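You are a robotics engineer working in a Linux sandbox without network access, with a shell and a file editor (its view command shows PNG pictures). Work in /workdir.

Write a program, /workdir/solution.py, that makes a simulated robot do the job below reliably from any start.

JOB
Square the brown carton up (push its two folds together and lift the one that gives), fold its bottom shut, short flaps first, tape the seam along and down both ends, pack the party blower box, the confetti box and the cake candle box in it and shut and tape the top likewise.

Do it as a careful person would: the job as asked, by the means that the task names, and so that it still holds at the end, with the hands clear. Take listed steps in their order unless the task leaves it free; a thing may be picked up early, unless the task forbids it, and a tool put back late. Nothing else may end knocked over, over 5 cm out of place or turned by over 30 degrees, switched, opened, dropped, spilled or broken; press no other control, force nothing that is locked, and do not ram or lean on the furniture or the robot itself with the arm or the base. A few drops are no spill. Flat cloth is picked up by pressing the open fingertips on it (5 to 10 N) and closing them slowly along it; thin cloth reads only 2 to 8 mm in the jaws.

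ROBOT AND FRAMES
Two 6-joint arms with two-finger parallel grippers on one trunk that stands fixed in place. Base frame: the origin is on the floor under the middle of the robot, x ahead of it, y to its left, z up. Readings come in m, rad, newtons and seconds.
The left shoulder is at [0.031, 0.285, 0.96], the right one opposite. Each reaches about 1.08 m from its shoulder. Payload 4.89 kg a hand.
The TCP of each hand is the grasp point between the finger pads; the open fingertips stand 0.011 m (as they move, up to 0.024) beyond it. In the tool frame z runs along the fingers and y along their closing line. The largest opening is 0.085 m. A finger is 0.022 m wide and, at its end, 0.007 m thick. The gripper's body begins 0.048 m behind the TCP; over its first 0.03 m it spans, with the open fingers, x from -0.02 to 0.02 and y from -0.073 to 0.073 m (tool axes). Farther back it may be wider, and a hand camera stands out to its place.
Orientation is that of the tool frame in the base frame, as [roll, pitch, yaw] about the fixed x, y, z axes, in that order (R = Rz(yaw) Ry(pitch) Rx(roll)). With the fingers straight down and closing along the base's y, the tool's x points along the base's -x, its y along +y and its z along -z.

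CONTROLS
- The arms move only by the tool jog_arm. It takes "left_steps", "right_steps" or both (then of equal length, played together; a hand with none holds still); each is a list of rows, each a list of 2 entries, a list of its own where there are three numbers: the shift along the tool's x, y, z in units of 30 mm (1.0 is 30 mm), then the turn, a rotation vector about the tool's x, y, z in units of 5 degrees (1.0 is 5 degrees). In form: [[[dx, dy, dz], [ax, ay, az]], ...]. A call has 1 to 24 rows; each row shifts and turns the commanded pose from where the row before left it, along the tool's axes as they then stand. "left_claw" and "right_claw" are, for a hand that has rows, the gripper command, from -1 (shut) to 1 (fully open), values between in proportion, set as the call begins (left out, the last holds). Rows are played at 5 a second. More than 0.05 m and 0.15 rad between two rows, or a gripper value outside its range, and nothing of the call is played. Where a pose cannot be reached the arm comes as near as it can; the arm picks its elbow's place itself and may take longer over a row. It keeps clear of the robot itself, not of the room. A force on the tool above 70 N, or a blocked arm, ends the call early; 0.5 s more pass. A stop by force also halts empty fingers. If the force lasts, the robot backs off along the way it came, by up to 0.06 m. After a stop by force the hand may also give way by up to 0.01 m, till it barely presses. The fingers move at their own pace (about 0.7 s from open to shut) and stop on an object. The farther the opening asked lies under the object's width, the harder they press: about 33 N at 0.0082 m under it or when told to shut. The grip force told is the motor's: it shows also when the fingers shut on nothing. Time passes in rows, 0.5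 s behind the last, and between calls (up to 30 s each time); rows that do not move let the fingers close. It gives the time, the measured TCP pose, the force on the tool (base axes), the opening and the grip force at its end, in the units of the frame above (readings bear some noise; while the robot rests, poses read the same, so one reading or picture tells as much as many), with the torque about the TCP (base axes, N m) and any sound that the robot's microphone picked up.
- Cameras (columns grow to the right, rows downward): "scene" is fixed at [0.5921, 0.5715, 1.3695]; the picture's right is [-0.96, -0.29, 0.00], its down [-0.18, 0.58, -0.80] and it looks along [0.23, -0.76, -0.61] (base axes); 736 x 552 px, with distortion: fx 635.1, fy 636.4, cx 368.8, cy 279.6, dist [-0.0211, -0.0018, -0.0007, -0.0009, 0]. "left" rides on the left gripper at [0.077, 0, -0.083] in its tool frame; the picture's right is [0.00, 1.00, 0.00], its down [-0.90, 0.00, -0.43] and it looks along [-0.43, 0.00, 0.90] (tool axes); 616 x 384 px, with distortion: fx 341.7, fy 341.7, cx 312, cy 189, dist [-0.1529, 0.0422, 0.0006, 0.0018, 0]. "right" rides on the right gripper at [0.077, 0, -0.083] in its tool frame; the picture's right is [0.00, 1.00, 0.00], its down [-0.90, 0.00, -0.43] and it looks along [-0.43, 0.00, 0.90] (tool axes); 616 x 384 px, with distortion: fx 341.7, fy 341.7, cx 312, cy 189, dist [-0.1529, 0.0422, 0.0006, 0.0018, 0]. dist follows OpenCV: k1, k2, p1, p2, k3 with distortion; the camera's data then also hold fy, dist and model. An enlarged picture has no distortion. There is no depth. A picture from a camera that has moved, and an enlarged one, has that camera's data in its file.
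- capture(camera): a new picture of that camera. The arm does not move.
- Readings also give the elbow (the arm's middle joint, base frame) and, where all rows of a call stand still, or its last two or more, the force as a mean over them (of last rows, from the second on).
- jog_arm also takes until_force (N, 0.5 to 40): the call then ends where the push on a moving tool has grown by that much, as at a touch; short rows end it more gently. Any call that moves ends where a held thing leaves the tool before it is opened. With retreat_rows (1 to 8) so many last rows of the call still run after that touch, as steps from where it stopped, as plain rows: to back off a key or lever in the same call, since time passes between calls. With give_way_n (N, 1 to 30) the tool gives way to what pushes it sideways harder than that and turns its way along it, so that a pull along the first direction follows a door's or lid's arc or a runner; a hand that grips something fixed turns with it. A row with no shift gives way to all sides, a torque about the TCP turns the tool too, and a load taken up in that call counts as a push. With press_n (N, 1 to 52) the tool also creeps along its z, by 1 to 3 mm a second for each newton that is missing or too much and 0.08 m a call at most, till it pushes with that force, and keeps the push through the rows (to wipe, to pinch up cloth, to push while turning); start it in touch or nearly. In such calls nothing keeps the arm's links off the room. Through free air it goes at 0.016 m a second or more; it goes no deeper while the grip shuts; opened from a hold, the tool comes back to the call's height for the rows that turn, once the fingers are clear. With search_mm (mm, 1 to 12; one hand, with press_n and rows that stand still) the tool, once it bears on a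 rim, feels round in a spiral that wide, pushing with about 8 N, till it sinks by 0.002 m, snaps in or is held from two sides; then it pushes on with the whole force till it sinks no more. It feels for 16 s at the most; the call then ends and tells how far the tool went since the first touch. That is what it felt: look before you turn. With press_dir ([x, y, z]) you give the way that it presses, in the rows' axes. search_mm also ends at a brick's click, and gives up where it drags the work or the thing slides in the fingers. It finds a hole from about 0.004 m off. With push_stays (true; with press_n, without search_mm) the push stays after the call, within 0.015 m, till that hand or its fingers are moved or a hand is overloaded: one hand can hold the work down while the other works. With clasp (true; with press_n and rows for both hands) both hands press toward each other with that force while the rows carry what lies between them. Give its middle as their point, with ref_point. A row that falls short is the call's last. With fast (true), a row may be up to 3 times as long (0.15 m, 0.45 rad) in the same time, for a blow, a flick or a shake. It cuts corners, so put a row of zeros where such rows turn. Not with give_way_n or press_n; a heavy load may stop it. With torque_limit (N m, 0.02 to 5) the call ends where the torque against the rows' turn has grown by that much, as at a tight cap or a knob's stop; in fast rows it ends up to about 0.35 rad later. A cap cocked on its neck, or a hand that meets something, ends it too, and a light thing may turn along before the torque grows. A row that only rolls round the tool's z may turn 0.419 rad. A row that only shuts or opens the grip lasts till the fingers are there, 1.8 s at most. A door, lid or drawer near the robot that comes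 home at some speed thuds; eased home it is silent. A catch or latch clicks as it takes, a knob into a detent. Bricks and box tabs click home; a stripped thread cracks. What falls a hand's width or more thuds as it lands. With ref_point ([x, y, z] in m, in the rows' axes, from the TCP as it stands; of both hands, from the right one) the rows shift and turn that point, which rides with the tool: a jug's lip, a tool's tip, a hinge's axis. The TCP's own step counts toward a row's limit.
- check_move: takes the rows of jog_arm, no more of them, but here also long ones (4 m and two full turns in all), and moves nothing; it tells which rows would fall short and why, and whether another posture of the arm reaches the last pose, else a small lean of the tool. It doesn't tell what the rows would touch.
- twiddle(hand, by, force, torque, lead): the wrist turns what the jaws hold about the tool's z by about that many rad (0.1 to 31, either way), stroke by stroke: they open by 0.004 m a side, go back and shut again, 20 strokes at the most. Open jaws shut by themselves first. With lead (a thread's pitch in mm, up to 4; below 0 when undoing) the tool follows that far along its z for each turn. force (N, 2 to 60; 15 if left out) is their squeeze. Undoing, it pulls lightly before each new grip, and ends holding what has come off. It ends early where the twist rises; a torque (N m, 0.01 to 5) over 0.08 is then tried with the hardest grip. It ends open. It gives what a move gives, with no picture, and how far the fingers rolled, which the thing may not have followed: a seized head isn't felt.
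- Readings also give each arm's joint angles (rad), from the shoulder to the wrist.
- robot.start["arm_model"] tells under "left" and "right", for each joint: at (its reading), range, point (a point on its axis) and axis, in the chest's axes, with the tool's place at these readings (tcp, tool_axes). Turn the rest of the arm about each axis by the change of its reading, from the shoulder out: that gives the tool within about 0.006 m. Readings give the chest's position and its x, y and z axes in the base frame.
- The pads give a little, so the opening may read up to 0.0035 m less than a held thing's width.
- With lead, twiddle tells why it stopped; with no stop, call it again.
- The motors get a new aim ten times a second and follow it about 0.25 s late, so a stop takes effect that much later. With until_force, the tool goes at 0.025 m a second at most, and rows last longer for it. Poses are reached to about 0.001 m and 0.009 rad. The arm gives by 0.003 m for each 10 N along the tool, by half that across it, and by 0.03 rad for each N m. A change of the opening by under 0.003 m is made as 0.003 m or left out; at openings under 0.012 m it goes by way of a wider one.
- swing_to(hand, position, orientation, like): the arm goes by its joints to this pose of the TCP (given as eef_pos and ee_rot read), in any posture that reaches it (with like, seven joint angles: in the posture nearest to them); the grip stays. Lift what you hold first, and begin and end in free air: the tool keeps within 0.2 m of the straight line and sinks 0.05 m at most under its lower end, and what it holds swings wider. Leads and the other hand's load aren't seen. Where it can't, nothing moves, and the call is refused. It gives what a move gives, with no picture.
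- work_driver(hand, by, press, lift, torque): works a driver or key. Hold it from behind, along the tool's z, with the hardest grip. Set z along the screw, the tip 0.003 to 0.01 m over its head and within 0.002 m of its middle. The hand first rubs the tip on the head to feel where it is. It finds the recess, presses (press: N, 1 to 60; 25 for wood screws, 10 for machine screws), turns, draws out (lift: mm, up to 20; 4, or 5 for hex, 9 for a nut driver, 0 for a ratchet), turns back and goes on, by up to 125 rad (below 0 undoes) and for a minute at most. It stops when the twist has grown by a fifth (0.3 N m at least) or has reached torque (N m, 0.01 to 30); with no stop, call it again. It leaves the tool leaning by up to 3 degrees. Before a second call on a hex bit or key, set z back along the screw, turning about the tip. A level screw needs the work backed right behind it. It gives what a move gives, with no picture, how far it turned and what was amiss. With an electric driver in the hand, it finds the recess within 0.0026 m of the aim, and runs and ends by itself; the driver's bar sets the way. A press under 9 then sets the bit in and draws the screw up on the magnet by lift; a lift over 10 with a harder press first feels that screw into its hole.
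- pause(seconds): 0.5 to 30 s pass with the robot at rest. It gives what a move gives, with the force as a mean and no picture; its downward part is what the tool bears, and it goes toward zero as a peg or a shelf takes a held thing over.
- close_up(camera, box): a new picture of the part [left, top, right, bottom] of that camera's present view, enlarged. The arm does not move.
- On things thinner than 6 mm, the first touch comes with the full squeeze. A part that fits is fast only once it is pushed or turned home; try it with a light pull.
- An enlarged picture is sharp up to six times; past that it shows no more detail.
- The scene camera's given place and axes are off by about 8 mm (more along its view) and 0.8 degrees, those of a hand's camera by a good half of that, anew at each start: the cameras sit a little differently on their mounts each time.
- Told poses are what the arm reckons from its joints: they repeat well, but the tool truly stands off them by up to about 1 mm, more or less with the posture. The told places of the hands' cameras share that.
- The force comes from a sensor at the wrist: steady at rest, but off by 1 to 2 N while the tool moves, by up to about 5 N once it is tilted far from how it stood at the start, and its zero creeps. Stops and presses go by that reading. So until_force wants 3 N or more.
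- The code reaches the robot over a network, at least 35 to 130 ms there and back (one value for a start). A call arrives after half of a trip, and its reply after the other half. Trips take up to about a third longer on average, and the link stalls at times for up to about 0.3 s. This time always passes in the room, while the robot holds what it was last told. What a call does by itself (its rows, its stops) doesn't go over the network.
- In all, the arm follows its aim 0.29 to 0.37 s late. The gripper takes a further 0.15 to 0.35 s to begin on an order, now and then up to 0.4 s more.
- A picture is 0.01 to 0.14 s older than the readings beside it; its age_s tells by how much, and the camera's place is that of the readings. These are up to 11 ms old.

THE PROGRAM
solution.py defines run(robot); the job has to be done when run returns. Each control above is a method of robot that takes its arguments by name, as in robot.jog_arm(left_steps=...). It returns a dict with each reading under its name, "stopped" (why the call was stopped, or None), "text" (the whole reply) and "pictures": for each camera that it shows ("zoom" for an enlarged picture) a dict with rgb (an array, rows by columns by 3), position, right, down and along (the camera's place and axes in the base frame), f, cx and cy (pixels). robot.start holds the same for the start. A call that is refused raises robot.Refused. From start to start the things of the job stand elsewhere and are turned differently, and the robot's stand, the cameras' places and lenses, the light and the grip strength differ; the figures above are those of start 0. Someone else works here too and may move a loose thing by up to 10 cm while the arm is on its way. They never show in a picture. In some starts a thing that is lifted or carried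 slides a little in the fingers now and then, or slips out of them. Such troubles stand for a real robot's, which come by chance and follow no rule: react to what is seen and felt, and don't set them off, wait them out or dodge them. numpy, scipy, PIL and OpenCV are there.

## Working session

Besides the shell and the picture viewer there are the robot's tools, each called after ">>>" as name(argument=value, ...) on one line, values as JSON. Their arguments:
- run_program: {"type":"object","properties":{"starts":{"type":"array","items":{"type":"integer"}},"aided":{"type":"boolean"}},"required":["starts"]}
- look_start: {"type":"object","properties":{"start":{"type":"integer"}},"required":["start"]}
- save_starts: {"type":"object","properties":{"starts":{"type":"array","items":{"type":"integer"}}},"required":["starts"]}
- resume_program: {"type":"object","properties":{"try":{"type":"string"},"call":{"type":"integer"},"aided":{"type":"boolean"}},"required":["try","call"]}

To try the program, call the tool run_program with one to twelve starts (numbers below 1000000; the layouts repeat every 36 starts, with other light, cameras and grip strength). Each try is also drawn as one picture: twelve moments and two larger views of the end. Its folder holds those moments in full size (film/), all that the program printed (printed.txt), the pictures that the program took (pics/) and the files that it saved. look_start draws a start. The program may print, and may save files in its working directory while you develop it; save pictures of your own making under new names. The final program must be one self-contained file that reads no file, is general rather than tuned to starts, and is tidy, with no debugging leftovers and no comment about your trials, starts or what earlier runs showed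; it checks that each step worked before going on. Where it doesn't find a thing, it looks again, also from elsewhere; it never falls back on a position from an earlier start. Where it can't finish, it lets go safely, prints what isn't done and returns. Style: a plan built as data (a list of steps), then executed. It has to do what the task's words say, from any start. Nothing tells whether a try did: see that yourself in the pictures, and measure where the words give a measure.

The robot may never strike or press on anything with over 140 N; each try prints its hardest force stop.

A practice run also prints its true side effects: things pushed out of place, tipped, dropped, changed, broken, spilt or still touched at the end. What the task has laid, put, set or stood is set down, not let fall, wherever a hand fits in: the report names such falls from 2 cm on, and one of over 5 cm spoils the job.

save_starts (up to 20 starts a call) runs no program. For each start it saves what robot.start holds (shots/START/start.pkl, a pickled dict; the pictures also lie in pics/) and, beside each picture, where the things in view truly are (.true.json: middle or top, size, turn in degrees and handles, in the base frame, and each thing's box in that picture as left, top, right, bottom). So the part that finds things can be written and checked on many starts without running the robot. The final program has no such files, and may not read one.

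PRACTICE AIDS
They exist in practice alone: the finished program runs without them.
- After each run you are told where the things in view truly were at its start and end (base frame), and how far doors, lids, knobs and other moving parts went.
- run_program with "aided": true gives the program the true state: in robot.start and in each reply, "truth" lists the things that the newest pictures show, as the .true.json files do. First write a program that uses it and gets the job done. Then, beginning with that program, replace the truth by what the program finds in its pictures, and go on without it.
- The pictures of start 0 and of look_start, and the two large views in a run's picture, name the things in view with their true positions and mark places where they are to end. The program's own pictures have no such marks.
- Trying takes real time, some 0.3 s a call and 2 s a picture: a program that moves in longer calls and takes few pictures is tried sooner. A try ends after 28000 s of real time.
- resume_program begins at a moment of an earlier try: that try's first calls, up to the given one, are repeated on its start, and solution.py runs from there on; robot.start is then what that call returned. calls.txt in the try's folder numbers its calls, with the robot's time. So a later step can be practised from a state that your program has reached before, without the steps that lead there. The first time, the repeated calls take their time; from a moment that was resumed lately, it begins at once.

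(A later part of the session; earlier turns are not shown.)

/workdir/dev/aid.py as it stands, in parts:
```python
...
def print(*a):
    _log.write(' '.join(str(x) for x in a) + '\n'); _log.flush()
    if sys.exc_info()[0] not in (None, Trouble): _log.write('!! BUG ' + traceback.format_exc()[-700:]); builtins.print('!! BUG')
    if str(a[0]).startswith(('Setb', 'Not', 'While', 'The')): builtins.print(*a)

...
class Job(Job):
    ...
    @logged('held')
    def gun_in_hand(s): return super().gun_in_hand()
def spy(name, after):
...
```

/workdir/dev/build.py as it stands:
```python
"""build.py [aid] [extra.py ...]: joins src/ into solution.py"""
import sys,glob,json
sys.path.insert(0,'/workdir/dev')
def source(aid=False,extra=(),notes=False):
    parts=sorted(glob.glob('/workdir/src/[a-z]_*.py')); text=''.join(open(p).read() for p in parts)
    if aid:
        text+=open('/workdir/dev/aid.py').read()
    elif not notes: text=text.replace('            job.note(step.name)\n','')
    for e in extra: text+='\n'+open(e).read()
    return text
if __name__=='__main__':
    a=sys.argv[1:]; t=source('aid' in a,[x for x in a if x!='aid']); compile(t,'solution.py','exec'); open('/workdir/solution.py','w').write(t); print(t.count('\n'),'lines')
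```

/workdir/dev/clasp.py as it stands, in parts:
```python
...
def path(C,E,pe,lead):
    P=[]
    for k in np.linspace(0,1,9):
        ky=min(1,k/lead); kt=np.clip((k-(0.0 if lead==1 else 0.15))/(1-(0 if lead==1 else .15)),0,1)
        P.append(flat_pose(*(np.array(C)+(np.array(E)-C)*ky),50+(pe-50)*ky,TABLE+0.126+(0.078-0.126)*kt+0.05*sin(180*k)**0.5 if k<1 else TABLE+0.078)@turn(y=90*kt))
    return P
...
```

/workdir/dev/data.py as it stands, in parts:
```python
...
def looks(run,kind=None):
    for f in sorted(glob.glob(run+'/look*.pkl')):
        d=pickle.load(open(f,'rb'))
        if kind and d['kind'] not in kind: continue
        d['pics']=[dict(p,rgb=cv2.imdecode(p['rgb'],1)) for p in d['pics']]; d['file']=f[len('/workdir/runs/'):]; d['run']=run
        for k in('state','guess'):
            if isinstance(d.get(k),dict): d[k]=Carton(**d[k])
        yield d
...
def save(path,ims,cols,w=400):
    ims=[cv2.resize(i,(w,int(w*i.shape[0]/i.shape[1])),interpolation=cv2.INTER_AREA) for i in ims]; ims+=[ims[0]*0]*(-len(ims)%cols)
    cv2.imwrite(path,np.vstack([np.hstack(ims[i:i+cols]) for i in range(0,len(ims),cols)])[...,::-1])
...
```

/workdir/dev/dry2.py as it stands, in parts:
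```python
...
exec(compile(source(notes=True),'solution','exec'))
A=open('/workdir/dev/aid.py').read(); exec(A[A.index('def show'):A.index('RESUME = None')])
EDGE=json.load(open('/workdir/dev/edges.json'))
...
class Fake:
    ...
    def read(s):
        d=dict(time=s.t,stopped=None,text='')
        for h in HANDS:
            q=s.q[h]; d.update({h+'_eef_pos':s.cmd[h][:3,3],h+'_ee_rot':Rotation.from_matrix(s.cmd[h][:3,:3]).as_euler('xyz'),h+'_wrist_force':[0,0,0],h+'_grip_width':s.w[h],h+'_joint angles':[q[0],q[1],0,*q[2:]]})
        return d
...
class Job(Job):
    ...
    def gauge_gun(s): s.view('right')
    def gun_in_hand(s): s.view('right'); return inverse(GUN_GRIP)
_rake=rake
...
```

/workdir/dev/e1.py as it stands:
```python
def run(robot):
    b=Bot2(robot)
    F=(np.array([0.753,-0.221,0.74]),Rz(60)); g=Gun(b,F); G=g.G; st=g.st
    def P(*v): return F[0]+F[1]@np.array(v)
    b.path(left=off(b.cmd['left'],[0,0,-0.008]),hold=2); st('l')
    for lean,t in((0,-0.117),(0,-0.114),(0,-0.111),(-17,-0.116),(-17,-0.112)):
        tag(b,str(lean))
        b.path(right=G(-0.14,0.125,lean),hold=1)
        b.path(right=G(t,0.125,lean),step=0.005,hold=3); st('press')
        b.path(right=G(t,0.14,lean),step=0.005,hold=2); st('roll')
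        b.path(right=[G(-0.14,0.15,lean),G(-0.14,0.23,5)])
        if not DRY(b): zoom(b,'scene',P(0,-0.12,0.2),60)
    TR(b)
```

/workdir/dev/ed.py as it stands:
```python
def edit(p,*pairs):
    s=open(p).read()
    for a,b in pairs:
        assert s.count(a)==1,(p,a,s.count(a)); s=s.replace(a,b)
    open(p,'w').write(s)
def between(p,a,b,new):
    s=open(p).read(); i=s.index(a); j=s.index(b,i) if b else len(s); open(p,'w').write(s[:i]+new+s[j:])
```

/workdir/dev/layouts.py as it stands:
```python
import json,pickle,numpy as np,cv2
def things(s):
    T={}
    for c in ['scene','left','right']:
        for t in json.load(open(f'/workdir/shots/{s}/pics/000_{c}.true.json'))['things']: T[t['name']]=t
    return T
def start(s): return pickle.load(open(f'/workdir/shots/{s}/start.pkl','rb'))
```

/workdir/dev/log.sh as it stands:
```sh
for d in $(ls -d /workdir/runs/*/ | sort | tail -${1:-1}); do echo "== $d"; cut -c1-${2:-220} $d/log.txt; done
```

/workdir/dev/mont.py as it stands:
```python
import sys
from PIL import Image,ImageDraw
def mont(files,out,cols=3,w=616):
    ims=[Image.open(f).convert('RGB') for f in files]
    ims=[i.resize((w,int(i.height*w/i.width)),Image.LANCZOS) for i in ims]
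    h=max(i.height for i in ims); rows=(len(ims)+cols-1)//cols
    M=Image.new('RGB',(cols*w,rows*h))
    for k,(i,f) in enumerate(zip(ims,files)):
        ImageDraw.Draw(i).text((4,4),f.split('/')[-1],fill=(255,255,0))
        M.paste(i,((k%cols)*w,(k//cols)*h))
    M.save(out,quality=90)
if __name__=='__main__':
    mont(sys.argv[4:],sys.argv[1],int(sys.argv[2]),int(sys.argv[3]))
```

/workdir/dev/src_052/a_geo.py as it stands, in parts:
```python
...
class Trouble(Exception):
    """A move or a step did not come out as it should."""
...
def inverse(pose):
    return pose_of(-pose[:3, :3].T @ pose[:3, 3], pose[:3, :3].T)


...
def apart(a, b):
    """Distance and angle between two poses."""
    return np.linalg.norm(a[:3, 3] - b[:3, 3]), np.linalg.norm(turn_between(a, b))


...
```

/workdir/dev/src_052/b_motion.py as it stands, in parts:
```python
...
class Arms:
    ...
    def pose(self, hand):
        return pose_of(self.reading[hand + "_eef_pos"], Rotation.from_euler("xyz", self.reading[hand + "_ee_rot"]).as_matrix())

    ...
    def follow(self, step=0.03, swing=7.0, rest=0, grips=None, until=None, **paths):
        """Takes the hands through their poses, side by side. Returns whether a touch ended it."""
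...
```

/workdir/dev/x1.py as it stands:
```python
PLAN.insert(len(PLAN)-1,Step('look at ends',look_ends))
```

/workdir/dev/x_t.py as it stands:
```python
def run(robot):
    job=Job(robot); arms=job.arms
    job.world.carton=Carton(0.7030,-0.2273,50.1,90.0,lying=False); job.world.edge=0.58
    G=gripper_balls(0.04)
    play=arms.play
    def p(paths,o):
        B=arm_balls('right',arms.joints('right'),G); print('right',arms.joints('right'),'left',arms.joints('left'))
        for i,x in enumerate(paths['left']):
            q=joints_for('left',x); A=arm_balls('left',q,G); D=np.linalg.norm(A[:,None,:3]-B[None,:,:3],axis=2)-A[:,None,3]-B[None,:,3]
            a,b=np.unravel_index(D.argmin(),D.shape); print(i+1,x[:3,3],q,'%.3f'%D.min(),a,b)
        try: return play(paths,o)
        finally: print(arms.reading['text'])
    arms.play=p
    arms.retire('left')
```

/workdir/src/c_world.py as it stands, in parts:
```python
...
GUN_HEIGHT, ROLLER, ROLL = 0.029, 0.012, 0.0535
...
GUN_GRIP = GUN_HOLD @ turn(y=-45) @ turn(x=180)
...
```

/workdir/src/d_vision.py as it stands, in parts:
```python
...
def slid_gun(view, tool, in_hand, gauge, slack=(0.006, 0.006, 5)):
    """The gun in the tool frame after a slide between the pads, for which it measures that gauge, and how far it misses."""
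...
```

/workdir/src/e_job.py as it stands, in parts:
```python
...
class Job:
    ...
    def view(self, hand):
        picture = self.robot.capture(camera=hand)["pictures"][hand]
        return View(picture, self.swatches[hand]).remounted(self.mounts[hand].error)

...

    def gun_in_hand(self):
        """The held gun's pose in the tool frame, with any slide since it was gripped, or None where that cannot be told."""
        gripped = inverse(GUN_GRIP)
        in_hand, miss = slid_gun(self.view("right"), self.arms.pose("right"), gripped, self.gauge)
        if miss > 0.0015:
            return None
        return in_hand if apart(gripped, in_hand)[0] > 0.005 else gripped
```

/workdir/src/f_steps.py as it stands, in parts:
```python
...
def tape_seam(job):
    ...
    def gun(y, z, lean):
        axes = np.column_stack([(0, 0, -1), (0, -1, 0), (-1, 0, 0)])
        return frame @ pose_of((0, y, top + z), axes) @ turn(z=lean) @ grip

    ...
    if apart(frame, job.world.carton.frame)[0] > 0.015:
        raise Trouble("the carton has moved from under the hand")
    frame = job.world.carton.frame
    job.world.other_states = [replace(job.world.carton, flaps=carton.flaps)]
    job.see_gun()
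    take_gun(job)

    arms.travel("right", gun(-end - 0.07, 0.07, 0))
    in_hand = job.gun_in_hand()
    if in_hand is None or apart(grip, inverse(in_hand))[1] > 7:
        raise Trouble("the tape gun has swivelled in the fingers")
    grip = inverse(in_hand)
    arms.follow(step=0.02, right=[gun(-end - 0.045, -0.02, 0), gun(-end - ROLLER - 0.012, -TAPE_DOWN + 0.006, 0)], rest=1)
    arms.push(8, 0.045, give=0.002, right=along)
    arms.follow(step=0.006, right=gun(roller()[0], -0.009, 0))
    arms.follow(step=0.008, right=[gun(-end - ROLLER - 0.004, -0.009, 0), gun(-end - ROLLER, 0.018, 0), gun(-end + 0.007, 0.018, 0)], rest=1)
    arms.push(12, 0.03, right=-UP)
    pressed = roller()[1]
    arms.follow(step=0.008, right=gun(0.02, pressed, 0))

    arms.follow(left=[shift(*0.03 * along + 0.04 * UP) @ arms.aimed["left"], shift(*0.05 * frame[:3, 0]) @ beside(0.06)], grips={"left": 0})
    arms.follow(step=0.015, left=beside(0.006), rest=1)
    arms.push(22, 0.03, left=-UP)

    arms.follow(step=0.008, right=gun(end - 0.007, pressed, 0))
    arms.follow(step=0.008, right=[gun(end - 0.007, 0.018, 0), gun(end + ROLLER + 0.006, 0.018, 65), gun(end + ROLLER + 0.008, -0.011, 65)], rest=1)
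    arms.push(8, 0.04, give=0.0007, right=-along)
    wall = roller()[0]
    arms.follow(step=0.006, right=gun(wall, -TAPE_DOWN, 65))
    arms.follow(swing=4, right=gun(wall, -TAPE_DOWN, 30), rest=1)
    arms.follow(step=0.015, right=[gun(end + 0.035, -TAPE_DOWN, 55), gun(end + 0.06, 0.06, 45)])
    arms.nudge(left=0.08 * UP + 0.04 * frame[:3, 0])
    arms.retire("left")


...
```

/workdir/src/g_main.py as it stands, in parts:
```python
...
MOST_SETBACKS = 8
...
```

```bash
cd /workdir; bash dev/log.sh 1 170
```

```text
== /workdir/runs/055_start1020/
# tape the top t=906 call 364
     366 travel:383 l [ 0.1 -2.1 -0.4] [ 1.  2. -1.] 0.0747  
     367 tape_seam:1424 l [ 0.8 -2.   4.2] [ 1.  2. -1.] 0.0756  
     368 tape_seam:1425 l [ 0.  -2.9  9.4] [ 1.  0. -1.] 0.0468  
     369 push:324 l [ 0.1 -4.8 10.6] [ 0.  2. -1.] 0.0468  
     370 push:324 l [ 0.1 -4.2 13.4] [ 1.  0. -1.] 0.0471  
     371 push:324 l [-0.2 -3.4 18.4] [ 1. -0. -1.] 0.0477  
     372 travel:383 r [0.2 0.3 0.2] [-0.  1. -0.] 0.0853  
     374 travel:383 r [ 0.1 -0.7 -0.2] [-1. -0. -0.] 0.0853  
  carton (0.7040 -0.1955) h48.4 c91 f92 90 90 90  shares 0.89 moved [ 0. -0.] err [-1. -2.  0.  0.  1. -0. -0.  0.]
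     376 travel:383 r [ 0.2 -0.4  0.2] [-0.  1.  0.] 0.0853  
  gun [3.7 0.1 0.  0.2]  match 0.86
     378 travel:383 r [ 0.2 -0.9  0.8] [ 0. -2.  1.] 0.0605  
     379 travel:383 r [ 0.  -0.6  0.3] [ 1. -1.  1.] 0.0605  
     380 grip_gun:1325 r [-0.1 -0.2  1.3] [ 1. -2.  1.] 0.0605  
     381 approach:289 r [-0.1 -0.8  0.9] [ 1. -2.  1.] 0.0605  
     382 grip:296 r [ 0.5 -1.9  4.1] [-0. -3. -1.] 0.0220  
   take the tape gun 0.022 26.2 [ 1.7 -0.9  4.1]
  gauge front -4.7
     385 take_gun:1351 r [-0.3 -0.5 -4. ] [ 1. -4.  0.] 0.0220  gun [0.2 0.3] -0.1 m0.0
     387 travel:383 r [ 0.7  1.4 -4.5] [ 1. -0. -0.] 0.0220  gun [-2.1  1.6] 0.4 m0.2
   gun slid [-2.1  0.   0.6] 0.3 deg miss 0.17
     390 tape_seam:1440 r [ 0.3  0.8 -4.7] [-0. -1. -0.] 0.0220  gun [-1.9  2.5] 0.5 m0.3
     392 push:324 r [ 0.3  0.9 -4.9] [ 0. -1. -0.] 0.0220  gun [-2.3  2.8] 0.5 m0.3
     394 push:324 r [ 0.7 -0.5 -4.9] [ 2. -1. -2.] 0.0220  gun [-1.   1.8] 0.3 m0.2
     396 push:324 r [ 0.2 -4.2 -5. ] [ 6. -3. -7.] 0.0220  gun [-2.8  3.4] 0.8 m0.3
     398 push:324 r [ 0.8 -6.1 -4.7] [11. -3. -9.] 0.0220  gun [-4.1  6. ] 1.7 m0.6
     400 tape_seam:1442 r [ 0.  -5.3 -6.4] [10. -2. -9.] 0.0223  gun [ 4.4 -8.6] -15.1 m0.7
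     402 tape_seam:1443 r [-0.   0.9 -5.3] [ 0. -2. -0.] 0.0220  gun [-2.7  4. ] 1.0 m0.4
     404 push:324 r [ 0.4  1.4 -4.9] [ 1. -1. -0.] 0.0220  gun [-3.   4.2] 0.9 m0.4
     406 push:324 r [ 0.2  1.3 -4.7] [ 1. -1. -0.] 0.0220  gun [-2.8  3.2] 0.6 m0.4
     408 push:324 r [0.7 0.2 3.5] [-0. -0.  0.] 0.0220  gun [-2.8  3.5] 0.7 m0.3
     410 push:324 r [ 0.8 -0.3  7.2] [-1. -0.  1.] 0.0220  gun [-3.2  4.4] 1.1 m0.4
     412 tape_seam:1446 r [-0.2 -0.3  6.5] [-0. -1.  0.] 0.0220  gun [-2.4  2.9] 0.6 m0.3
     413 tape_seam:1448 l [ 0.8 -1.7 -1.1] [ 2.  0. -1.] 0.0000 stopped in row 3 (left hand): the he 
     414 tape_seam:1448 l [ 0.5 -0.2  0.2] [-0. -1. -0.] 0.0000  
     415 tape_seam:1449 l [ 0.7 -0.2  0.4] [-0. -1. -1.] 0.0000  
     416 push:324 l [0.2 0.1 1.7] [ 0.  0. -0.] 0.0000  
     417 push:324 l [-0.5  1.5 10.9] [-0. -0. -0.] 0.0000  
     418 push:324 l [-0.9  2.3 18.6] [-1. -1. -0.] 0.0000  
     419 push:324 l [-1.2  2.6 20.4] [-1. -1. -0.] 0.0000  
     421 tape_seam:1452 r [-0.5 -0.7  9.3] [-1.  0.  1.] 0.0220  gun [-2.5  3.2] 0.7 m0.4
     423 tape_seam:1453 r [ 0.  -0.5  4. ] [ 8. -1. -6.] 0.0229  gun [ 5.3 -9.2] -18.3 m0.9
     425 tape_seam:1453 r [ 0.3  1.  -4.5] [-1. -0.  3.] 0.0220  gun [-1.1  0.6] -2.1 m0.1
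     427 push:324 r [ 0.2  1.3 -4.9] [ 0. -0.  3.] 0.0220  gun [-1.8  1.4] -2.0 m0.2
     429 push:324 r [ 0.2  2.2 -4.9] [-1. -1.  4.] 0.0220  gun [-1.7  1.1] -2.0 m0.2
     431 push:324 r [ 0.4  7.6 -3.8] [-5. -2.  8.] 0.0220  gun [-0.3 -0.2] -2.5 m0.3
     433 push:324 r [-0.   8.1 -4.1] [-5. -1.  8.] 0.0220  gun [-0.3 -0.3] -2.5 m0.3
     435 tape_seam:1456 r [ 0.2  8.6 -3.3] [-6. -1.  8.] 0.0223  gun [ 0.2 -1.2] -2.6 m0.7
     437 tape_seam:1457 r [ 1.6 14.3  3. ] [-8. -5.  8.] 0.0229  gun [-1.   1.1] 1.1 m1.5
     439 tape_seam:1458 r [ 0.5  1.  -5.2] [ 0. -1.  2.] 0.0223  gun [ 0.2 -1.1] -2.6 m0.7
     440 nudge:293 l [ 0.2 -0.9 -0.7] [-0. -1. -0.] 0.0000  
     442 travel:383 l [ 0.3 -0.2  0.2] [-0.  1.  0.] 0.0000  
The carton is packed and taped.
```

```bash
cd /workdir; awk '/^# tape the top/{p=1} p' runs/052_start1020/log.txt | grep "carton (\|^#" | cut -c1-140; grep -n "65" dev/lib1.py dev/e1.py dev/x_t.py dev/x1.py 2>/dev/null | cut -c1-220 | head; for r in 030 036 040 044; do grep -h "ROLLER + 0.006\|65)" runs/${r}_*/solution.py | sort -u | cut -c1-220 | head -4; done; ls runs/052_start1020/pics | grep right.png | tail -28 | tr '\n' ' '; sed -n '384,412p' runs/052_start1020/calls.txt | awk '{printf "%s:%s:%s ",$1,$2,$4}'
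```

```text
# tape the top t=905 call 363
  carton (0.7041 -0.1955) h48.4 c91 f91 90 89 90  shares 0.90 moved [ 0. -0.] err [-1. -2.  0.  0.  1. -0. -1.  0.]
  carton (0.7037 -0.1911) h51.4 c91 f87 105 85 90  shares 0.86 0.87 moved [3. 3.] err [-1. -1. -0.  0. -3. 15. -5.  0.]
# tape the top t=1092 call 450
  carton (0.7043 -0.1917) h51.3 c91 f91 90 90 90  shares 0.85 moved [-0. -1.] err [-1. -2. -0.  0.  1. -0.  0.  0.]
  carton (0.6978 -0.1857) h51.3 c91 f91 90 87 90  shares 0.87 0.86 moved [1. 9.] err [-1. -1. -0.  0.  1. -0. -4.  0.]
# tape the top t=1205 call 499
  carton (0.6979 -0.1864) h51.3 c91 f91 90 90 90  shares 0.87 moved [-0. -0.] err [-1. -2. -0.  0.  0. -0. -1.  0.]
# put the tape gun back after the top t=1344 call 565
# check the top's tape t=1371 call 575
  carton (0.7020 -0.1859) h53.7 c91 f91 89 87 90  shares 0.89 0.89 moved [ 3. -3.] err [-1. -1. -0.  0.  1. -1. -3.  0.]
  carton (0.7022 -0.1856) h53.9 c91 f91 89 85 90  shares 0.87 moved [ 0. -0.] err [-1. -1.  0.  0.  1. -1. -5.  1.]
# tape the top t=1447 call 609
  carton (0.7024 -0.1861) h53.9 c91 f91 90 90 90  shares 0.85 moved [-0. -0.] err [-1. -2.  0.  0.  0. -0. -0.  0.]
# put the tape gun back after the top t=1573 call 665
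# check the top's tape t=1600 call 675
  carton (0.7067 -0.1828) h55.1 c91 f91 90 88 90  shares 0.83 0.83 moved [ 5. -1.] err [-1. -2. -0.  0.  1. -0. -2.  0.]
# take the hands away t=1622 call 684
    arms.follow(step=0.006, right=gun(wall, -TAPE_DOWN, 65))
    arms.follow(step=0.008, right=[gun(end - 0.007, 0.018, 0), gun(end + ROLLER + 0.006, 0.018, 65), gun(end + ROLLER + 0.008, -0.011, 65)], rest=1)
    rise = [(4, 0.0145), (7, 0.01), (11, 0.0065), (18, 0.0035), (30, 0.001)] + [(corner, 0) for corner in range(40, 91, 10)]
    arms.follow(step=0.006, right=gun(wall, -TAPE_DOWN, 65))
    arms.follow(step=0.008, right=[gun(end - 0.007, 0.018, 0), gun(end + ROLLER + 0.006, 0.018, 65), gun(end + ROLLER + 0.008, -0.011, 65)], rest=1)
    rise = [(4, 0.0145), (7, 0.01), (11, 0.0065), (18, 0.0035), (30, 0.001)] + [(corner, 0) for corner in range(40, 91, 10)]
551_right.png 553_right.png 556_right.png 566_right.png 568_right.png 570_right.png 576_right.png 581_right.png 626_right.png 634_right.png 636_right.png 638_right.png 640_right.png 649_right.png 662_right.png 664_right.png 666_right.png 669_right.png 680_right.png 682_right.png 684_right.png 690_right.png 693_right.png 729_right.png 737_right.png 739_right.png 741_right.png 743_right.png 384:948.9:jog_arm 385:954.8:jog_arm 386:955.8:jog_arm 387:955.9:capture 388:958.4:jog_arm 389:959.9:jog_arm 390:961.3:jog_arm 391:962.7:jog_arm 392:964.1:jog_arm 393:966.6:jog_arm 394:969.6:jog_arm 395:971.0:jog_arm 396:972.5:jog_arm 397:973.7:jog_arm 398:974.9:jog_arm 399:976.1:jog_arm 400:977.4:jog_arm 401:981.4:jog_arm 402:983.3:jog_arm 403:987.1:jog_arm 404:989.1:jog_arm 405:990.5:jog_arm 406:992.0:jog_arm 407:993.4:jog_arm 408:994.6:jog_arm 409:998.6:jog_arm 410:1004.2:jog_arm 411:1008.8:jog_arm 412:1010.2:jog_arm 
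```

```bash
cd /workdir; export OMP_NUM_THREADS=1 OPENBLAS_NUM_THREADS=1; cat > /tmp/a.py <<'E'
exec(open('/workdir/dev/data.py').read())
ims=[]
for d in looks('/workdir/runs/052_start1020'):
    if 'top' in d['step'] and 'tape' in d['step'] and d['kind'] in('survey','carton','held'):
        print(len(ims),d['file'],d['kind'],d['step'],len(d['pics']))
        k={'survey':[4,5],'carton':[0],'held':[0]}[d['kind']]
        ims+=[d['pics'][i]['rgb'] for i in k if i<len(d['pics'])]
save('/workdir/v/t.png',ims[:20],5,330)
E
python3 /tmp/a.py
```

```text
0 052_start1020/look33.pkl carton tape the top 2
1 052_start1020/look36.pkl held tape the top 1
2 052_start1020/look37.pkl held tape the top 1
3 052_start1020/look38.pkl survey tape the top 7
5 052_start1020/look39.pkl carton tape the top 2
6 052_start1020/look42.pkl held tape the top 1
7 052_start1020/look43.pkl survey tape the top 7
9 052_start1020/look44.pkl carton tape the top 2
10 052_start1020/look47.pkl held tape the top 1
11 052_start1020/look48.pkl held put the tape gun back after the top 1
12 052_start1020/look50.pkl carton check the top's tape 2
13 052_start1020/look51.pkl survey check the top's tape 7
15 052_start1020/look52.pkl carton tape the top 2
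16 052_start1020/look55.pkl held tape the top 1
17 052_start1020/look56.pkl held put the tape gun back after the top 1
18 052_start1020/look58.pkl carton check the top's tape 2
```

View /workdir/v/t.png

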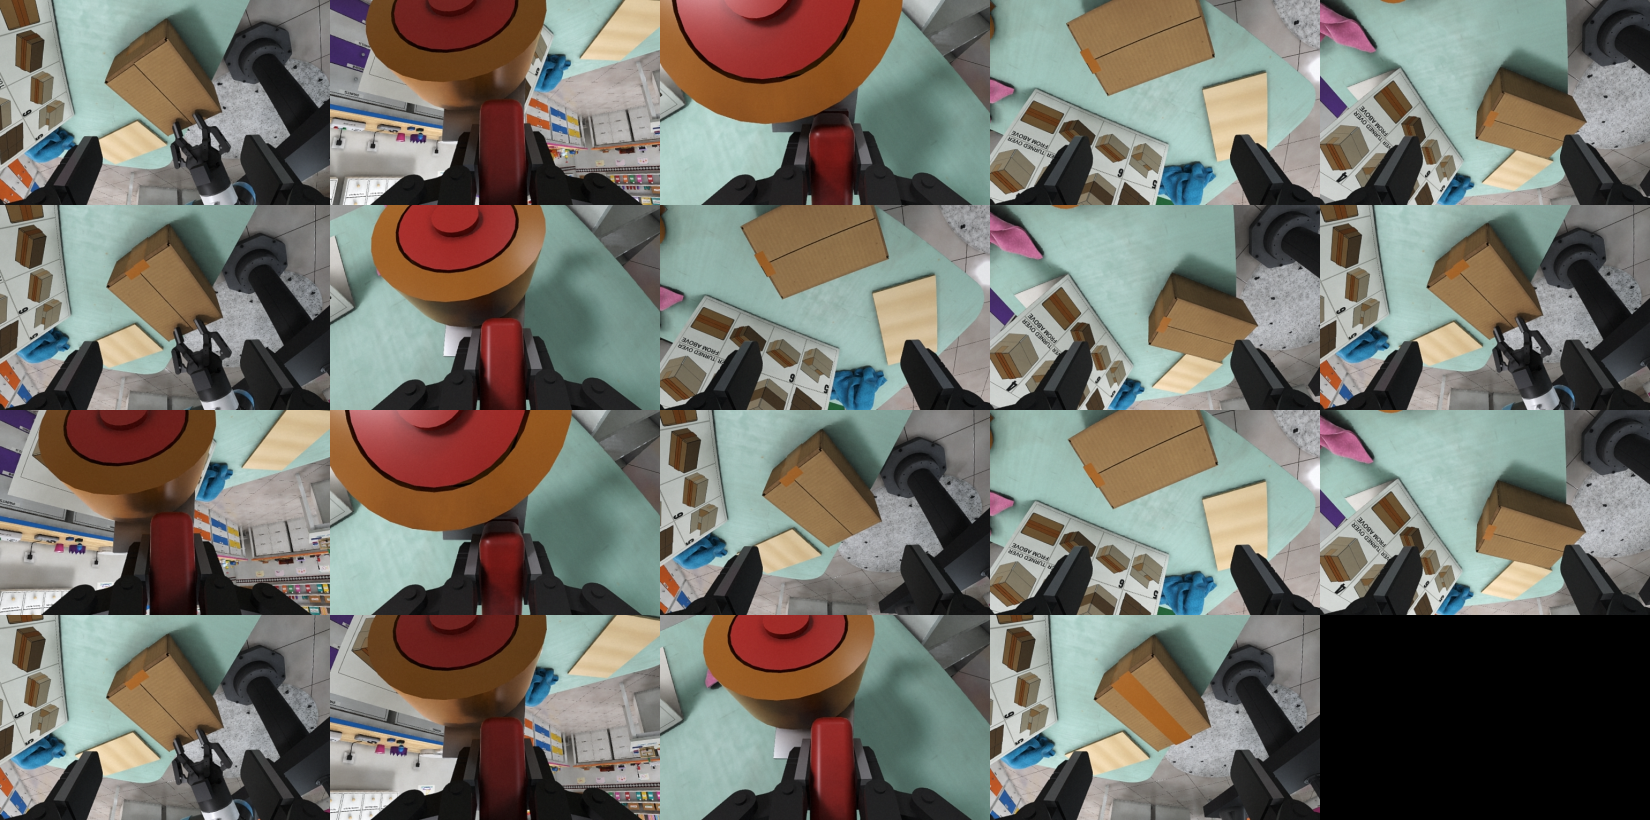

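```bash
cd /workdir; cat > /tmp/e.py <<'E'
import sys; sys.path.insert(0,'/workdir/dev')
from ed import *
J='/workdir/src/e_job.py'; F='/workdir/src/f_steps.py'
edit(F,('''    in_hand = job.gun_in_hand()
    if in_hand is None or apart(grip, inverse(in_hand))[1] > 7:
        raise Trouble("the tape gun has swivelled in the fingers")
    grip = inverse(in_hand)
''','''    grip = job.grip_on_gun(7)
'''),
('''gun(-end - ROLLER, 0.018, 0), gun(-end + 0.007, 0.018, 0)], rest=1)
''','''gun(-end - ROLLER, 0.018, 0)], rest=1)
    grip = job.grip_on_gun(14)
    arms.follow(step=0.008, right=gun(-end + 0.007, 0.018, 0), rest=1)
'''),
('''    arms.follow(step=0.008, right=gun(end - 0.007, pressed, 0))
    arms.follow(step=0.008, right=[gun(end - 0.007, 0.018, 0), gun(end + ROLLER + 0.006, 0.018, 65), gun(end + ROLLER + 0.008, -0.011, 65)], rest=1)
''','''    arms.follow(step=0.008, right=[gun(end - 0.007, pressed, 0), gun(end - 0.007, 0.018, 0)], rest=1)
    grip = job.grip_on_gun(14)
    leaning = [gun(end - 0.007 + 0.025 * share, 0.018, 65 * share) for share in np.linspace(0, 1, 9)]
    arms.follow(step=0.01, right=leaning + [gun(end + ROLLER + 0.008, -0.011, 65)], rest=1)
'''))
between(J,'    def gun_in_hand',None,'''    def grip_on_gun(self, most_swivel):
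        """The hand's pose in the held gun's frame, with any slide since it was gripped."""
        gripped = inverse(GUN_GRIP)
        in_hand, miss = slid_gun(self.view("right"), self.arms.pose("right"), gripped, self.gauge)
        far, angle = apart(gripped, in_hand)
        if miss > 0.0015 or angle > most_swivel:
            raise Trouble("the tape gun has swivelled in the fingers")
        return inverse(in_hand) if far > 0.005 else GUN_GRIP
''')
edit('/workdir/dev/aid.py',('def gun_in_hand(s): return super().gun_in_hand()','def grip_on_gun(s, m): return super().grip_on_gun(m)'))
edit('/workdir/dev/dry2.py',("def gun_in_hand(s): s.view('right'); return inverse(GUN_GRIP)","def grip_on_gun(s,m): s.view('right'); return GUN_GRIP"))
E
python3 /tmp/e.py; cat > /tmp/x.py <<'E'
RESUME_STEP="tape the top"; MOST_SETBACKS=0
E
python3 dev/resume.py 52 1020 363 dev/x_verbose.py /tmp/x.py
```

```text
052_start1020 363 tape the top
```

>>> resume_program(try="052_start1020", call=363, aided=true)

```text
start 1020: the program ran to its end; ended at 1080 s after 78 calls; force stops 0; side effects: none; picture: runs/056_start1020/film.png
truly, at the start (base frame, m): brown carton middle [0.826, -0.127, 0.742], turned -89.0 degrees; party blower box middle [0.788, 0.166, 0.768], turned 136.0 degrees; brown carton inside top [0.781, -0.128, 0.818], turned -89.0 degrees; confetti box middle [0.724, 0.096, 0.767], turned 140.0 degrees; cake candle box middle [0.852, 0.236, 0.763], turned 136.0 degrees; brown carton back bottom flap middle [0.74, -0.279, 0.751], turned to 0.0 degrees (shut 90.0, open 0.0); brown carton back wall middle [0.829, -0.277, 0.751], turned to 178.0 degrees (shut 90.0, open 0.0); brown carton front bottom flap middle [0.737, -0.129, 0.742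], turned to 0.0 degrees (shut 90.0, open 0.0); order board middle [0.788, 0.166, 0.745], turned 138.0 degrees; brown carton left bottom flap middle [0.74, -0.094, 0.748], turned to 0.0 degrees (shut 90.0, open 0.0); brown carton left wall middle [0.825, -0.092, 0.748], turned to 2.0 degrees (shut 90.0, open 0.0); brown carton back top flap middle [0.918, -0.275, 0.751], turned to 0.0 degrees (shut 90.0, open 0.0); brown carton front top flap middle [0.914, -0.125, 0.742], turned to 0.0 degrees (shut 90.0, open 0.0); red tape gun middle [0.833, -0.56, 0.769], turned -25.0 degrees; brown carton left top flap middle [0.91, -0.09, 0.748], turned to 0.0 degrees (shut 90.0, open 0.0)
truly, at the end (base frame, m): brown carton middle [0.757, -0.131, 0.792], turned -41.0 degrees; brown carton back top flap middle [0.684, -0.22, 0.843], turned to 90.3 degrees (shut 90.0, open 0.0); brown carton back wall middle [0.659, -0.249, 0.792], turned to 90.8 degrees (shut 90.0, open 0.0)
truly, parts that move: brown carton back bottom flap turns from 90 (shut) to 0 (open) degrees: 0 at the start, 0 to 0 on the way, 0 at the end; brown carton back wall turns from 90 (shut) to 0 (open) degrees: 178 at the start, 90.8 to 178 on the way, 90.8 at the end; brown carton front bottom flap turns from 90 (shut) to 0 (open) degrees: 0 at the start, 0 to 90.3 on the way, 90.3 at the end; brown carton left bottom flap turns from 90 (shut) to 0 (open) degrees: 0 at the start, 0 to 0 on the way, 0 at the end; brown carton left wall turns from 90 (shut) to 0 (open) degrees: 2 at the start, 2 to 89.2 on the way, 89.2 at the end; brown carton back top flap turns from 90 (shut) to 0 (open) degrees: 0 at the start, 0 to 90.3 on the way, 90.3 at the end; brown carton front top flap turns from 90 (shut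) to 0 (open) degrees: 0 at the start, 0 to 90.4 on the way, 90.3 at the end; brown carton left top flap turns from 90 (shut) to 0 (open) degrees: 0 at the start, 0 to 90.5 on the way, 90 at the end
The carton is packed and taped.
```

```bash
cd /workdir; bash dev/log.sh 1 130 | sed -n '20,200p' | grep -v "travel"
```

```text
  gauge front -5.5
     384 take_gun:1352 r [ 0.1 -0.2 -3.9] [ 0. -4.  0.] 0.0220  
   gun slid [-1.8  0.  -0. ] 0.6 deg miss 0.22
     388 tape_seam:1438 r [ 0.1  0.9 -4.7] [ 0. -1. -0.] 0.0220  
     389 push:324 r [ 0.3  1.2 -5. ] [ 0. -1. -0.] 0.0220  
     390 push:324 r [ 0.4 -0.2 -4.7] [ 1. -1. -2.] 0.0220  
     391 push:324 r [ 1.  -3.7 -4.5] [ 6. -1. -7.] 0.0220  
     392 push:324 r [ 1.3 -6.9 -5.1] [ 12.  -3. -10.] 0.0220  
     393 tape_seam:1440 r [ 0.4 -5.9 -6. ] [10. -1. -9.] 0.0223  
     394 tape_seam:1441 r [-0.1  0.7 -5.5] [-0. -2. -0.] 0.0220  
   gun slid [-2.3  0.  -0.2] 1.2 deg miss 0.28
     396 tape_seam:1443 r [ 0.5  0.9 -5.1] [ 0. -1. -0.] 0.0220  
     397 push:324 r [ 0.2  1.  -5. ] [ 0. -1. -0.] 0.0220  
     398 push:324 r [ 0.1  1.1 -4.7] [ 0. -1. -0.] 0.0220  
     399 push:324 r [0.7 0.6 3.6] [ 0. -1.  1.] 0.0220  
     400 push:324 r [0.7 0.2 5.5] [-0. -1.  1.] 0.0220  
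     401 tape_seam:1446 r [-0.1  0.   4.9] [-0. -2.  1.] 0.0220  
     402 tape_seam:1448 l [ 0.4 -1.9 -0.4] [ 1.  1. -1.] 0.0000 stopped in row 3 (left hand): the he 
     403 tape_seam:1448 l [ 0.3 -0.1  0.1] [-1. -1. -1.] 0.0000  
     404 tape_seam:1449 l [-0.1  0.   0.6] [ 0. -0. -1.] 0.0000  
     405 push:324 l [0.2 0.1 1.1] [-1. -0. -1.] 0.0000  
     406 push:324 l [ 0.   1.2 10.6] [-1. -1. -0.] 0.0000  
     407 push:324 l [-0.5  2.1 18. ] [-1. -2. -0.] 0.0000  
     408 push:324 l [-1.1  2.6 21.5] [-1. -2. -0.] 0.0000  
     409 tape_seam:1452 r [ 0.4  1.4 -5.4] [ 1. -1. -0.] 0.0220  
   gun slid [-2.4  0.   1.2] 0.6 deg miss 0.30
     411 tape_seam:1455 r [ 0.2  0.6 -4.5] [-1. -1.  2.] 0.0220  
     412 tape_seam:1455 r [ 0.5  1.1 -4.4] [-1.  0.  3.] 0.0220  
     413 push:324 r [ 0.2  1.1 -4.6] [-1. -0.  3.] 0.0220  
     414 push:324 r [ 0.   5.4 -4.4] [-3. -1.  5.] 0.0220  
     415 push:324 r [ 0.4  8.3 -4.2] [-5. -1.  8.] 0.0220  
     416 tape_seam:1458 r [ 0.1  8.4 -3.4] [-6. -1.  8.] 0.0220  
     417 tape_seam:1459 r [ 0.3 13.7  2. ] [-8. -5.  8.] 0.0229  
     418 tape_seam:1460 r [ 0.3  0.7 -5.5] [ 0. -1.  2.] 0.0220  
     419 nudge:293 l [ 0.3 -0.4  0.1] [-0. -1. -0.] 0.0000  
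# put the tape gun back after the top t=1026 call 421
     424 put_down:1334 r [-0.2 -0.3 -3.2] [ 1. -4.  0.] 0.0220  
     425 put_down:1334 r [-0.1 -0.2 -3.6] [ 0. -4.  0.] 0.0220  
     426 put_down:1335 r [ 0.2 -0.8 -1.9] [ 1. -4.  0.] 0.0220 stopped in row 9 (right hand): the f 
     427 grip:296 r [-0.3 -0.4  0.7] [ 1. -1.  1.] 0.0601  
     428 put_down:1340 r [ 0.2 -0.7  0.5] [ 1. -1.  1.] 0.0601  
  gun [ 4.3 -0.1  0.   0.4]  match 0.86
# check the top's tape t=1055 call 431
  carton (0.7084 -0.1924) h49.4 c91 f91 90 88 90  shares 0.83 0.66 moved [ 5. -1.] err [-1. -2. -0.  0.  1. -0. -2.  0.]
# take the hands away t=1077 call 440
The carton is packed and taped.
```

```bash
cd /workdir; export OMP_NUM_THREADS=1 OPENBLAS_NUM_THREADS=1; cat dev/revis.py | head -50; ls runs/056_start1020/pics/*.png | tail -4; python3 dev/mont.py v/t.png 2 600 $(ls runs/056_start1020/pics/*.png | tail -4)
```

```text
"""revis.py RUNGLOB [kinds]: replays the saved looks through the present vision code"""
exec(open('/workdir/dev/data.py').read())
from types import SimpleNamespace
def world_at(s):
    w=World(); vars(w).update({k:copy(v) for k,v in s.items()}); w.carton=w.carton and Carton(**w.carton); w.other_states=[Carton(**c) for c in w.other_states]; return w
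def cerr(c,T):
    t=true_carton(T,c)
    return None if t is None else np.r_[1000*np.linalg.norm(c.frame[:2,3]-t.frame[:2,3]),abs(c.heading-t.heading),abs(c.corner-t.corner),np.abs(np.subtract(c.flaps,t.flaps))]
def one(run):
    out=[]; shares=[]; wrong=[]; errs=[]; matches=[]
    import builtins; globals()['print']=lambda *a:None
    for d in looks(run):
        V=views_of(d); tag=d['file'][-10:-4]+' '+d['step'][:22]
        if d['kind'] not in KINDS: continue
        j=Job.__new__(Job); j.world=world_at(d['before']); j.mounts={h:Mount(*m) for h,m in d['mounts'].items()}
        if d['kind']=='carton':
            R=[v for v,p in zip(V,d['pics'])][:2]; F=[find_carton(R,Carton(**a),j.mounts['right'],()) for a in d['args']]; c,_,s=max(F,key=lambda f:f[2]); shares.append(s); e=cerr(c,d['truth'])
            wrong+=sorted(f[2] for f in F)[:-1] if len(F)>1 and F[0][0].flaps!=F[1][0].flaps and 'stand' not in tag else []
            if e is not None: errs.append(e)
            if s<0.65 or e is not None and (e>[5,2,3,8,15,8,15]).any(): out.append('   %s share %.2f err %s'%(tag,s,e if e is None else e.round()))
        if d['kind']=='survey' and len(V)>=7:
            fits=[]; old=globals()['find_resting']; globals()['find_resting']=lambda v,n,*a:(fits.append((n,old(v,n,*a))),fits[-1][1])[1]
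            miss=j.find_things([v for v,p in zip(V,d['pics'][:7]) if p['camera']=='left'],[v for v,p in zip(V,d['pics'][:7]) if p['camera']=='right']); globals()['find_resting']=old
            matches+=[f.match for n,f in fits]; w=j.world; T=d['truth']; bad=[]
            if not miss:
                e=cerr(w.carton,T)
                if e is not None and (e>[5,2,3,8,15,8,15]).any(): bad.append(('carton',e.round()))
                for n,b in [*w.boxes.items(),('red tape gun',w.gun@shift(-0.1415,0.05))]:
                    if n in T and np.linalg.norm(b[:2,3]-T[n]['centre'][:2])>0.012: bad.append((n[:8],np.round(1000*(b[:3,3]-T[n]['centre'])),T[n]['tilt']))
            if miss or bad or min(f.match for n,f in fits)<0.35: out.append('   %s miss %s %s matches %s'%(tag,miss,bad,[(n[:4],round(f.match,2)) for n,f in fits if f.match<0.35]))
    return '\n'.join(['%s share min %.2f med %.2f wrong max %.2f maxerr %s match min %.2f'%(run[-13:],min(shares or [0]),np.median(shares or [0]),max(wrong or [0]),np.max(errs or [[0]],0).round(),min(matches or [0]))]+out)
if __name__=='__main__':
    KINDS=sys.argv[2:] or ('carton','survey')
    from multiprocessing import Pool
    import builtins
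    with Pool(2) as P:
        for l in P.imap(one,sorted(glob.glob('/workdir/runs/'+sys.argv[1]))): builtins.print(l,flush=True)
runs/056_start1020/pics/489_right.png
runs/056_start1020/pics/491_right.png
runs/056_start1020/pics/493_right.png
runs/056_start1020/pics/496_left.png
```

View /workdir/v/t.png

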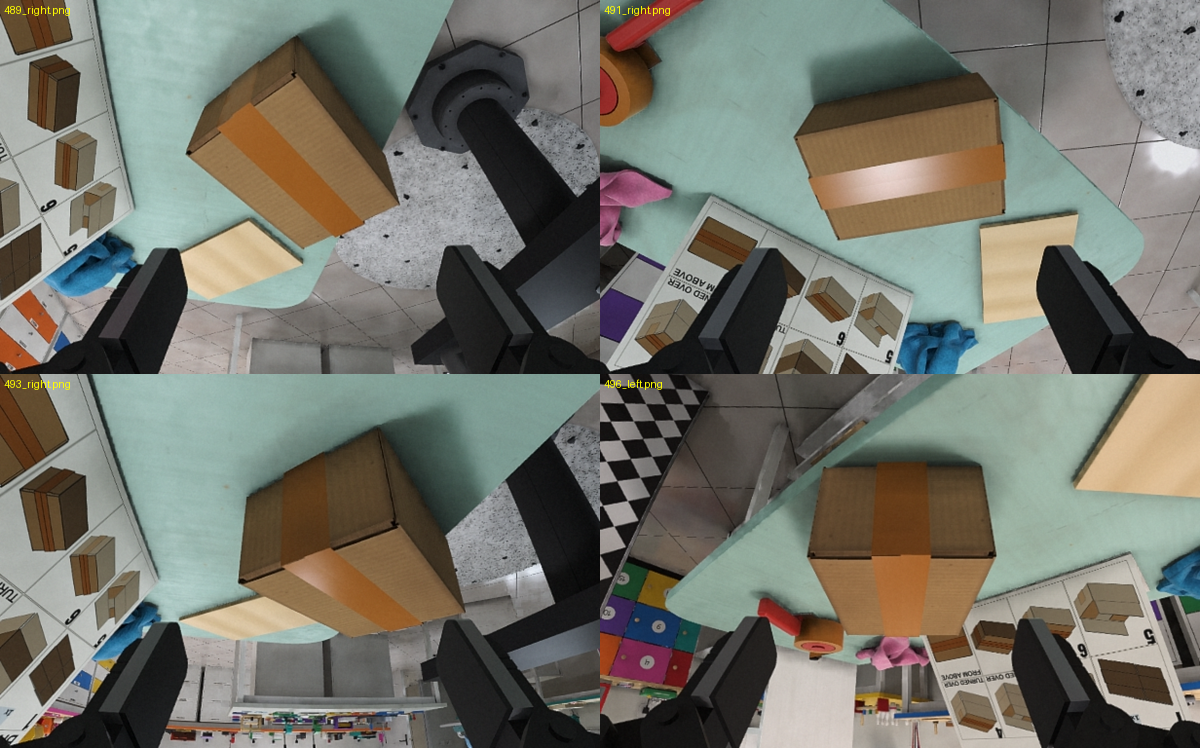

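```bash
cd /workdir; export OMP_NUM_THREADS=1 OPENBLAS_NUM_THREADS=1; (time python3 dev/revis.py '052_*') 2>&1 | cut -c1-200; python3 dev/dry2.py 0 5 8 15 34 | cut -c1-200
```

```text
052_start1008 share min 0.67 med 0.83 wrong max 0.75 maxerr [3. 1. 1. 5. 5. 5. 6.] match min 0.00
   look01  miss None [] matches [('gun', 0.0), ('gun', 0.0), ('gun', 0.0), ('gun', 0.02), ('conf', 0.0)]
   look05 stand it up, bottom on miss None [] matches [('gun', 0.0), ('gun', 0.0), ('gun', 0.0), ('gun', 0.0), ('conf', 0.01)]
052_start1009 share min 0.71 med 0.82 wrong max 0.81 maxerr [3. 0. 1. 4. 6. 4. 4.] match min 0.00
   look01  miss None [] matches [('gun', 0.17), ('gun', 0.0), ('conf', 0.0)]
   look23 pack the confetti box miss None [] matches [('gun', 0.0), ('gun', 0.0), ('gun', 0.18), ('conf', 0.0), ('conf', 0.0), ('conf', 0.01), ('cake', 0.02)]
   look36 tape the top miss None [] matches [('gun', 0.17), ('gun', 0.0), ('gun', 0.0)]
052_start1010 share min 0.79 med 0.85 wrong max 0.00 maxerr [2. 0. 1. 4. 2. 4. 2.] match min 0.00
   look01  miss None [] matches [('gun', 0.0), ('gun', 0.0), ('conf', 0.0), ('cake', 0.03)]
   look05 stand it up, bottom on miss None [] matches [('gun', 0.0), ('gun', 0.0), ('gun', 0.0), ('conf', 0.0), ('conf', 0.01)]
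   look06 stand it up, bottom on miss None [] matches [('gun', 0.0), ('gun', 0.0), ('gun', 0.0), ('gun', 0.0), ('gun', 0.0), ('conf', 0.0), ('conf', 0.0), ('conf', 0.01)]
   look07 make it stay square miss None [] matches [('gun', 0.0), ('gun', 0.0), ('gun', 0.0), ('conf', 0.0), ('conf', 0.0)]
   look08 make it stay square miss None [] matches [('gun', 0.0), ('gun', 0.0), ('gun', 0.0), ('gun', 0.0), ('conf', 0.0), ('conf', 0.0), ('conf', 0.0)]
   look09 make it stay square miss None [] matches [('gun', 0.0), ('gun', 0.0), ('gun', 0.0), ('gun', 0.0), ('conf', 0.0), ('conf', 0.0)]
   look10 make it stay square miss None [] matches [('gun', 0.0), ('gun', 0.0), ('gun', 0.0), ('conf', 0.0), ('conf', 0.0), ('cake', 0.03)]
052_start1011 share min 0.83 med 0.88 wrong max 0.00 maxerr [1. 0. 1. 4. 4. 1. 4.] match min 0.00
   look01  miss None [] matches [('gun', 0.0), ('gun', 0.0), ('conf', 0.01), ('cake', 0.19)]
   look11 tape the bottom miss None [('carton', array([ 1.,  0.,  0.,  0.,  4.,  0., 37.]))] matches [('gun', 0.0), ('gun', 0.0), ('conf', 0.01), ('cake', 0.1)]
   look15 tape the bottom miss None [('carton', array([ 1.,  0.,  0.,  0.,  4.,  0., 34.]))] matches [('gun', 0.0), ('gun', 0.0), ('gun', 0.0), ('conf', 0.01), ('cake', 0.14)]
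   look20 tape the bottom miss None [('carton', array([ 1.,  0.,  0.,  0.,  4.,  0., 32.]))] matches [('gun', 0.0), ('gun', 0.0), ('conf', 0.01)]
   look23 tape the bottom miss None [('carton', array([ 1.,  0.,  0.,  0.,  1.,  0., 33.]))] matches [('conf', 0.01), ('cake', 0.35)]
   look24 tape the bottom miss None [('carton', array([ 1.,  0.,  0.,  1.,  1.,  0., 32.]))] matches [('gun', 0.0), ('gun', 0.0), ('conf', 0.01)]
052_start1013 share min 0.77 med 0.85 wrong max 0.56 maxerr [3. 0. 1. 7. 2. 4. 3.] match min 0.00
   look01  miss None [] matches [('gun', 0.16), ('part', 0.35), ('part', 0.35)]
   look05 stand it up, bottom on miss None [] matches [('gun', 0.0), ('gun', 0.0)]
   look14 put the tape gun back  miss None [] matches [('gun', 0.0), ('gun', 0.16), ('gun', 0.0), ('gun', 0.0)]
   look20 put the tape gun back  miss None [] matches [('gun', 0.0), ('gun', 0.17), ('gun', 0.0), ('gun', 0.0)]
   look24 spread the long flaps miss None [] matches [('gun', 0.0), ('gun', 0.16)]
   look25 spread the long flaps miss None [] matches [('gun', 0.0), ('gun', 0.17)]
   look26 spread the long flaps miss None [] matches [('gun', 0.0), ('gun', 0.16)]
   look27 spread the long flaps miss None [] matches [('gun', 0.0), ('gun', 0.16), ('part', 0.34), ('part', 0.34)]
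   look28 spread the long flaps miss None [] matches [('gun', 0.0), ('gun', 0.16), ('gun', 0.1), ('gun', 0.0)]
052_start1014 share min 0.71 med 0.82 wrong max 0.74 maxerr [3. 0. 1. 5. 5. 7. 4.] match min 0.00
   look01  miss None [] matches [('gun', 0.0), ('gun', 0.0), ('conf', 0.0)]
052_start1016 share min 0.69 med 0.82 wrong max 0.80 maxerr [3. 0. 1. 3. 5. 5. 6.] match min 0.00
   look01  miss None [] matches [('gun', 0.0), ('cake', 0.09)]
   look24 pack the confetti box miss None [] matches [('gun', 0.0), ('gun', 0.0), ('conf', 0.01)]
   look40 tape the top miss None [] matches [('gun', 0.0)]
   look41 tape the top miss None [] matches [('gun', 0.0)]
052_start1018 share min 0.79 med 0.85 wrong max 0.80 maxerr [3. 0. 1. 5. 5. 2. 5.] match min 0.00
   look01  miss None [] matches [('gun', 0.0), ('gun', 0.0), ('conf', 0.0)]
052_start1019 share min 0.63 med 0.79 wrong max 0.70 maxerr [4. 1. 1. 5. 6. 8. 3.] match min 0.00
   look01  miss None [] matches [('gun', 0.0), ('gun', 0.0), ('gun', 0.0), ('conf', 0.01)]
   look20 pack the party blower  share 0.63 err [2. 0. 1. 1. 1. 5. 2.]
052_start1020 share min 0.76 med 0.84 wrong max 0.89 maxerr [3. 0. 1. 5. 6. 3. 5.] match min 0.00
   look01  miss None [] matches [('gun', 0.16), ('gun', 0.0), ('conf', 0.0), ('conf', 0.0), ('cake', 0.33), ('cake', 0.15), ('cake', 0.15), ('cake', 0.33)]
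   look19 pack the party blower  miss None [] matches [('gun', 0.16), ('gun', 0.0), ('conf', 0.0), ('conf', 0.0), ('cake', 0.24), ('cake', 0.1), ('cake', 0.06), ('cake', 0.24)]
   look38 tape the top miss None [] matches [('gun', 0.15), ('gun', 0.0), ('gun', 0.0)]
   look43 tape the top miss None [] matches [('gun', 0.14), ('gun', 0.0), ('gun', 0.0)]
   look51 check the top's tape miss None [] matches [('gun', 0.15), ('gun', 0.0), ('gun', 0.0)]
052_start1023 share min 0.72 med 0.84 wrong max 0.79 maxerr [3. 0. 1. 4. 6. 3. 5.] match min 0.00
   look01  miss None [] matches [('gun', 0.0), ('gun', 0.0)]
   look22 pack the confetti box miss None [] matches [('gun', 0.0), ('gun', 0.0), ('gun', 0.0), ('gun', 0.0)]
   look23 pack the confetti box miss None [] matches [('gun', 0.0), ('gun', 0.0), ('gun', 0.0)]
052_start1031 share min 0.77 med 0.87 wrong max 0.00 maxerr [3. 0. 0. 5. 2. 3. 3.] match min 0.00
   look01  miss None [] matches [('gun', 0.0), ('conf', 0.01)]
   look05 make it stay square miss None [] matches [('gun', 0.0), ('gun', 0.0), ('conf', 0.0), ('conf', 0.01), ('conf', 0.0)]
   look13 put the tape gun back  miss None [] matches [('gun', 0.0), ('gun', 0.31), ('conf', 0.01)]
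   look14 put the tape gun back  miss None [] matches [('gun', 0.0), ('gun', 0.31), ('conf', 0.01)]
   look15 put the tape gun back  miss None [] matches [('gun', 0.0), ('gun', 0.3), ('conf', 0.01)]
   look16 put the tape gun back  miss None [] matches [('gun', 0.0), ('gun', 0.28), ('conf', 0.01)]
   look17 put the tape gun back  miss None [] matches [('gun', 0.0), ('gun', 0.31), ('conf', 0.01)]

real	4m5.941s
user	7m23.579s
sys	0m0.740s
 0 t=762 chk 7 calls 262 pics 68 cpu 4 C(0.72 -0.20) 
 5 t=880 chk 5 calls 312 pics 74 cpu 6 C(0.78 -0.20) 
 8 t=848 chk 7 calls 297 pics 72 cpu 5 C(0.78 -0.23) check the top's tape: relb 0.280
15 t=939 chk 5 calls 328 pics 81 cpu 6 C(0.78 -0.20) pack the party blower box: relb 0.328
34 t=823 chk 5 calls 293 pics 72 cpu 5 C(0.72 -0.20) square the carton up: rgun 0.000
```

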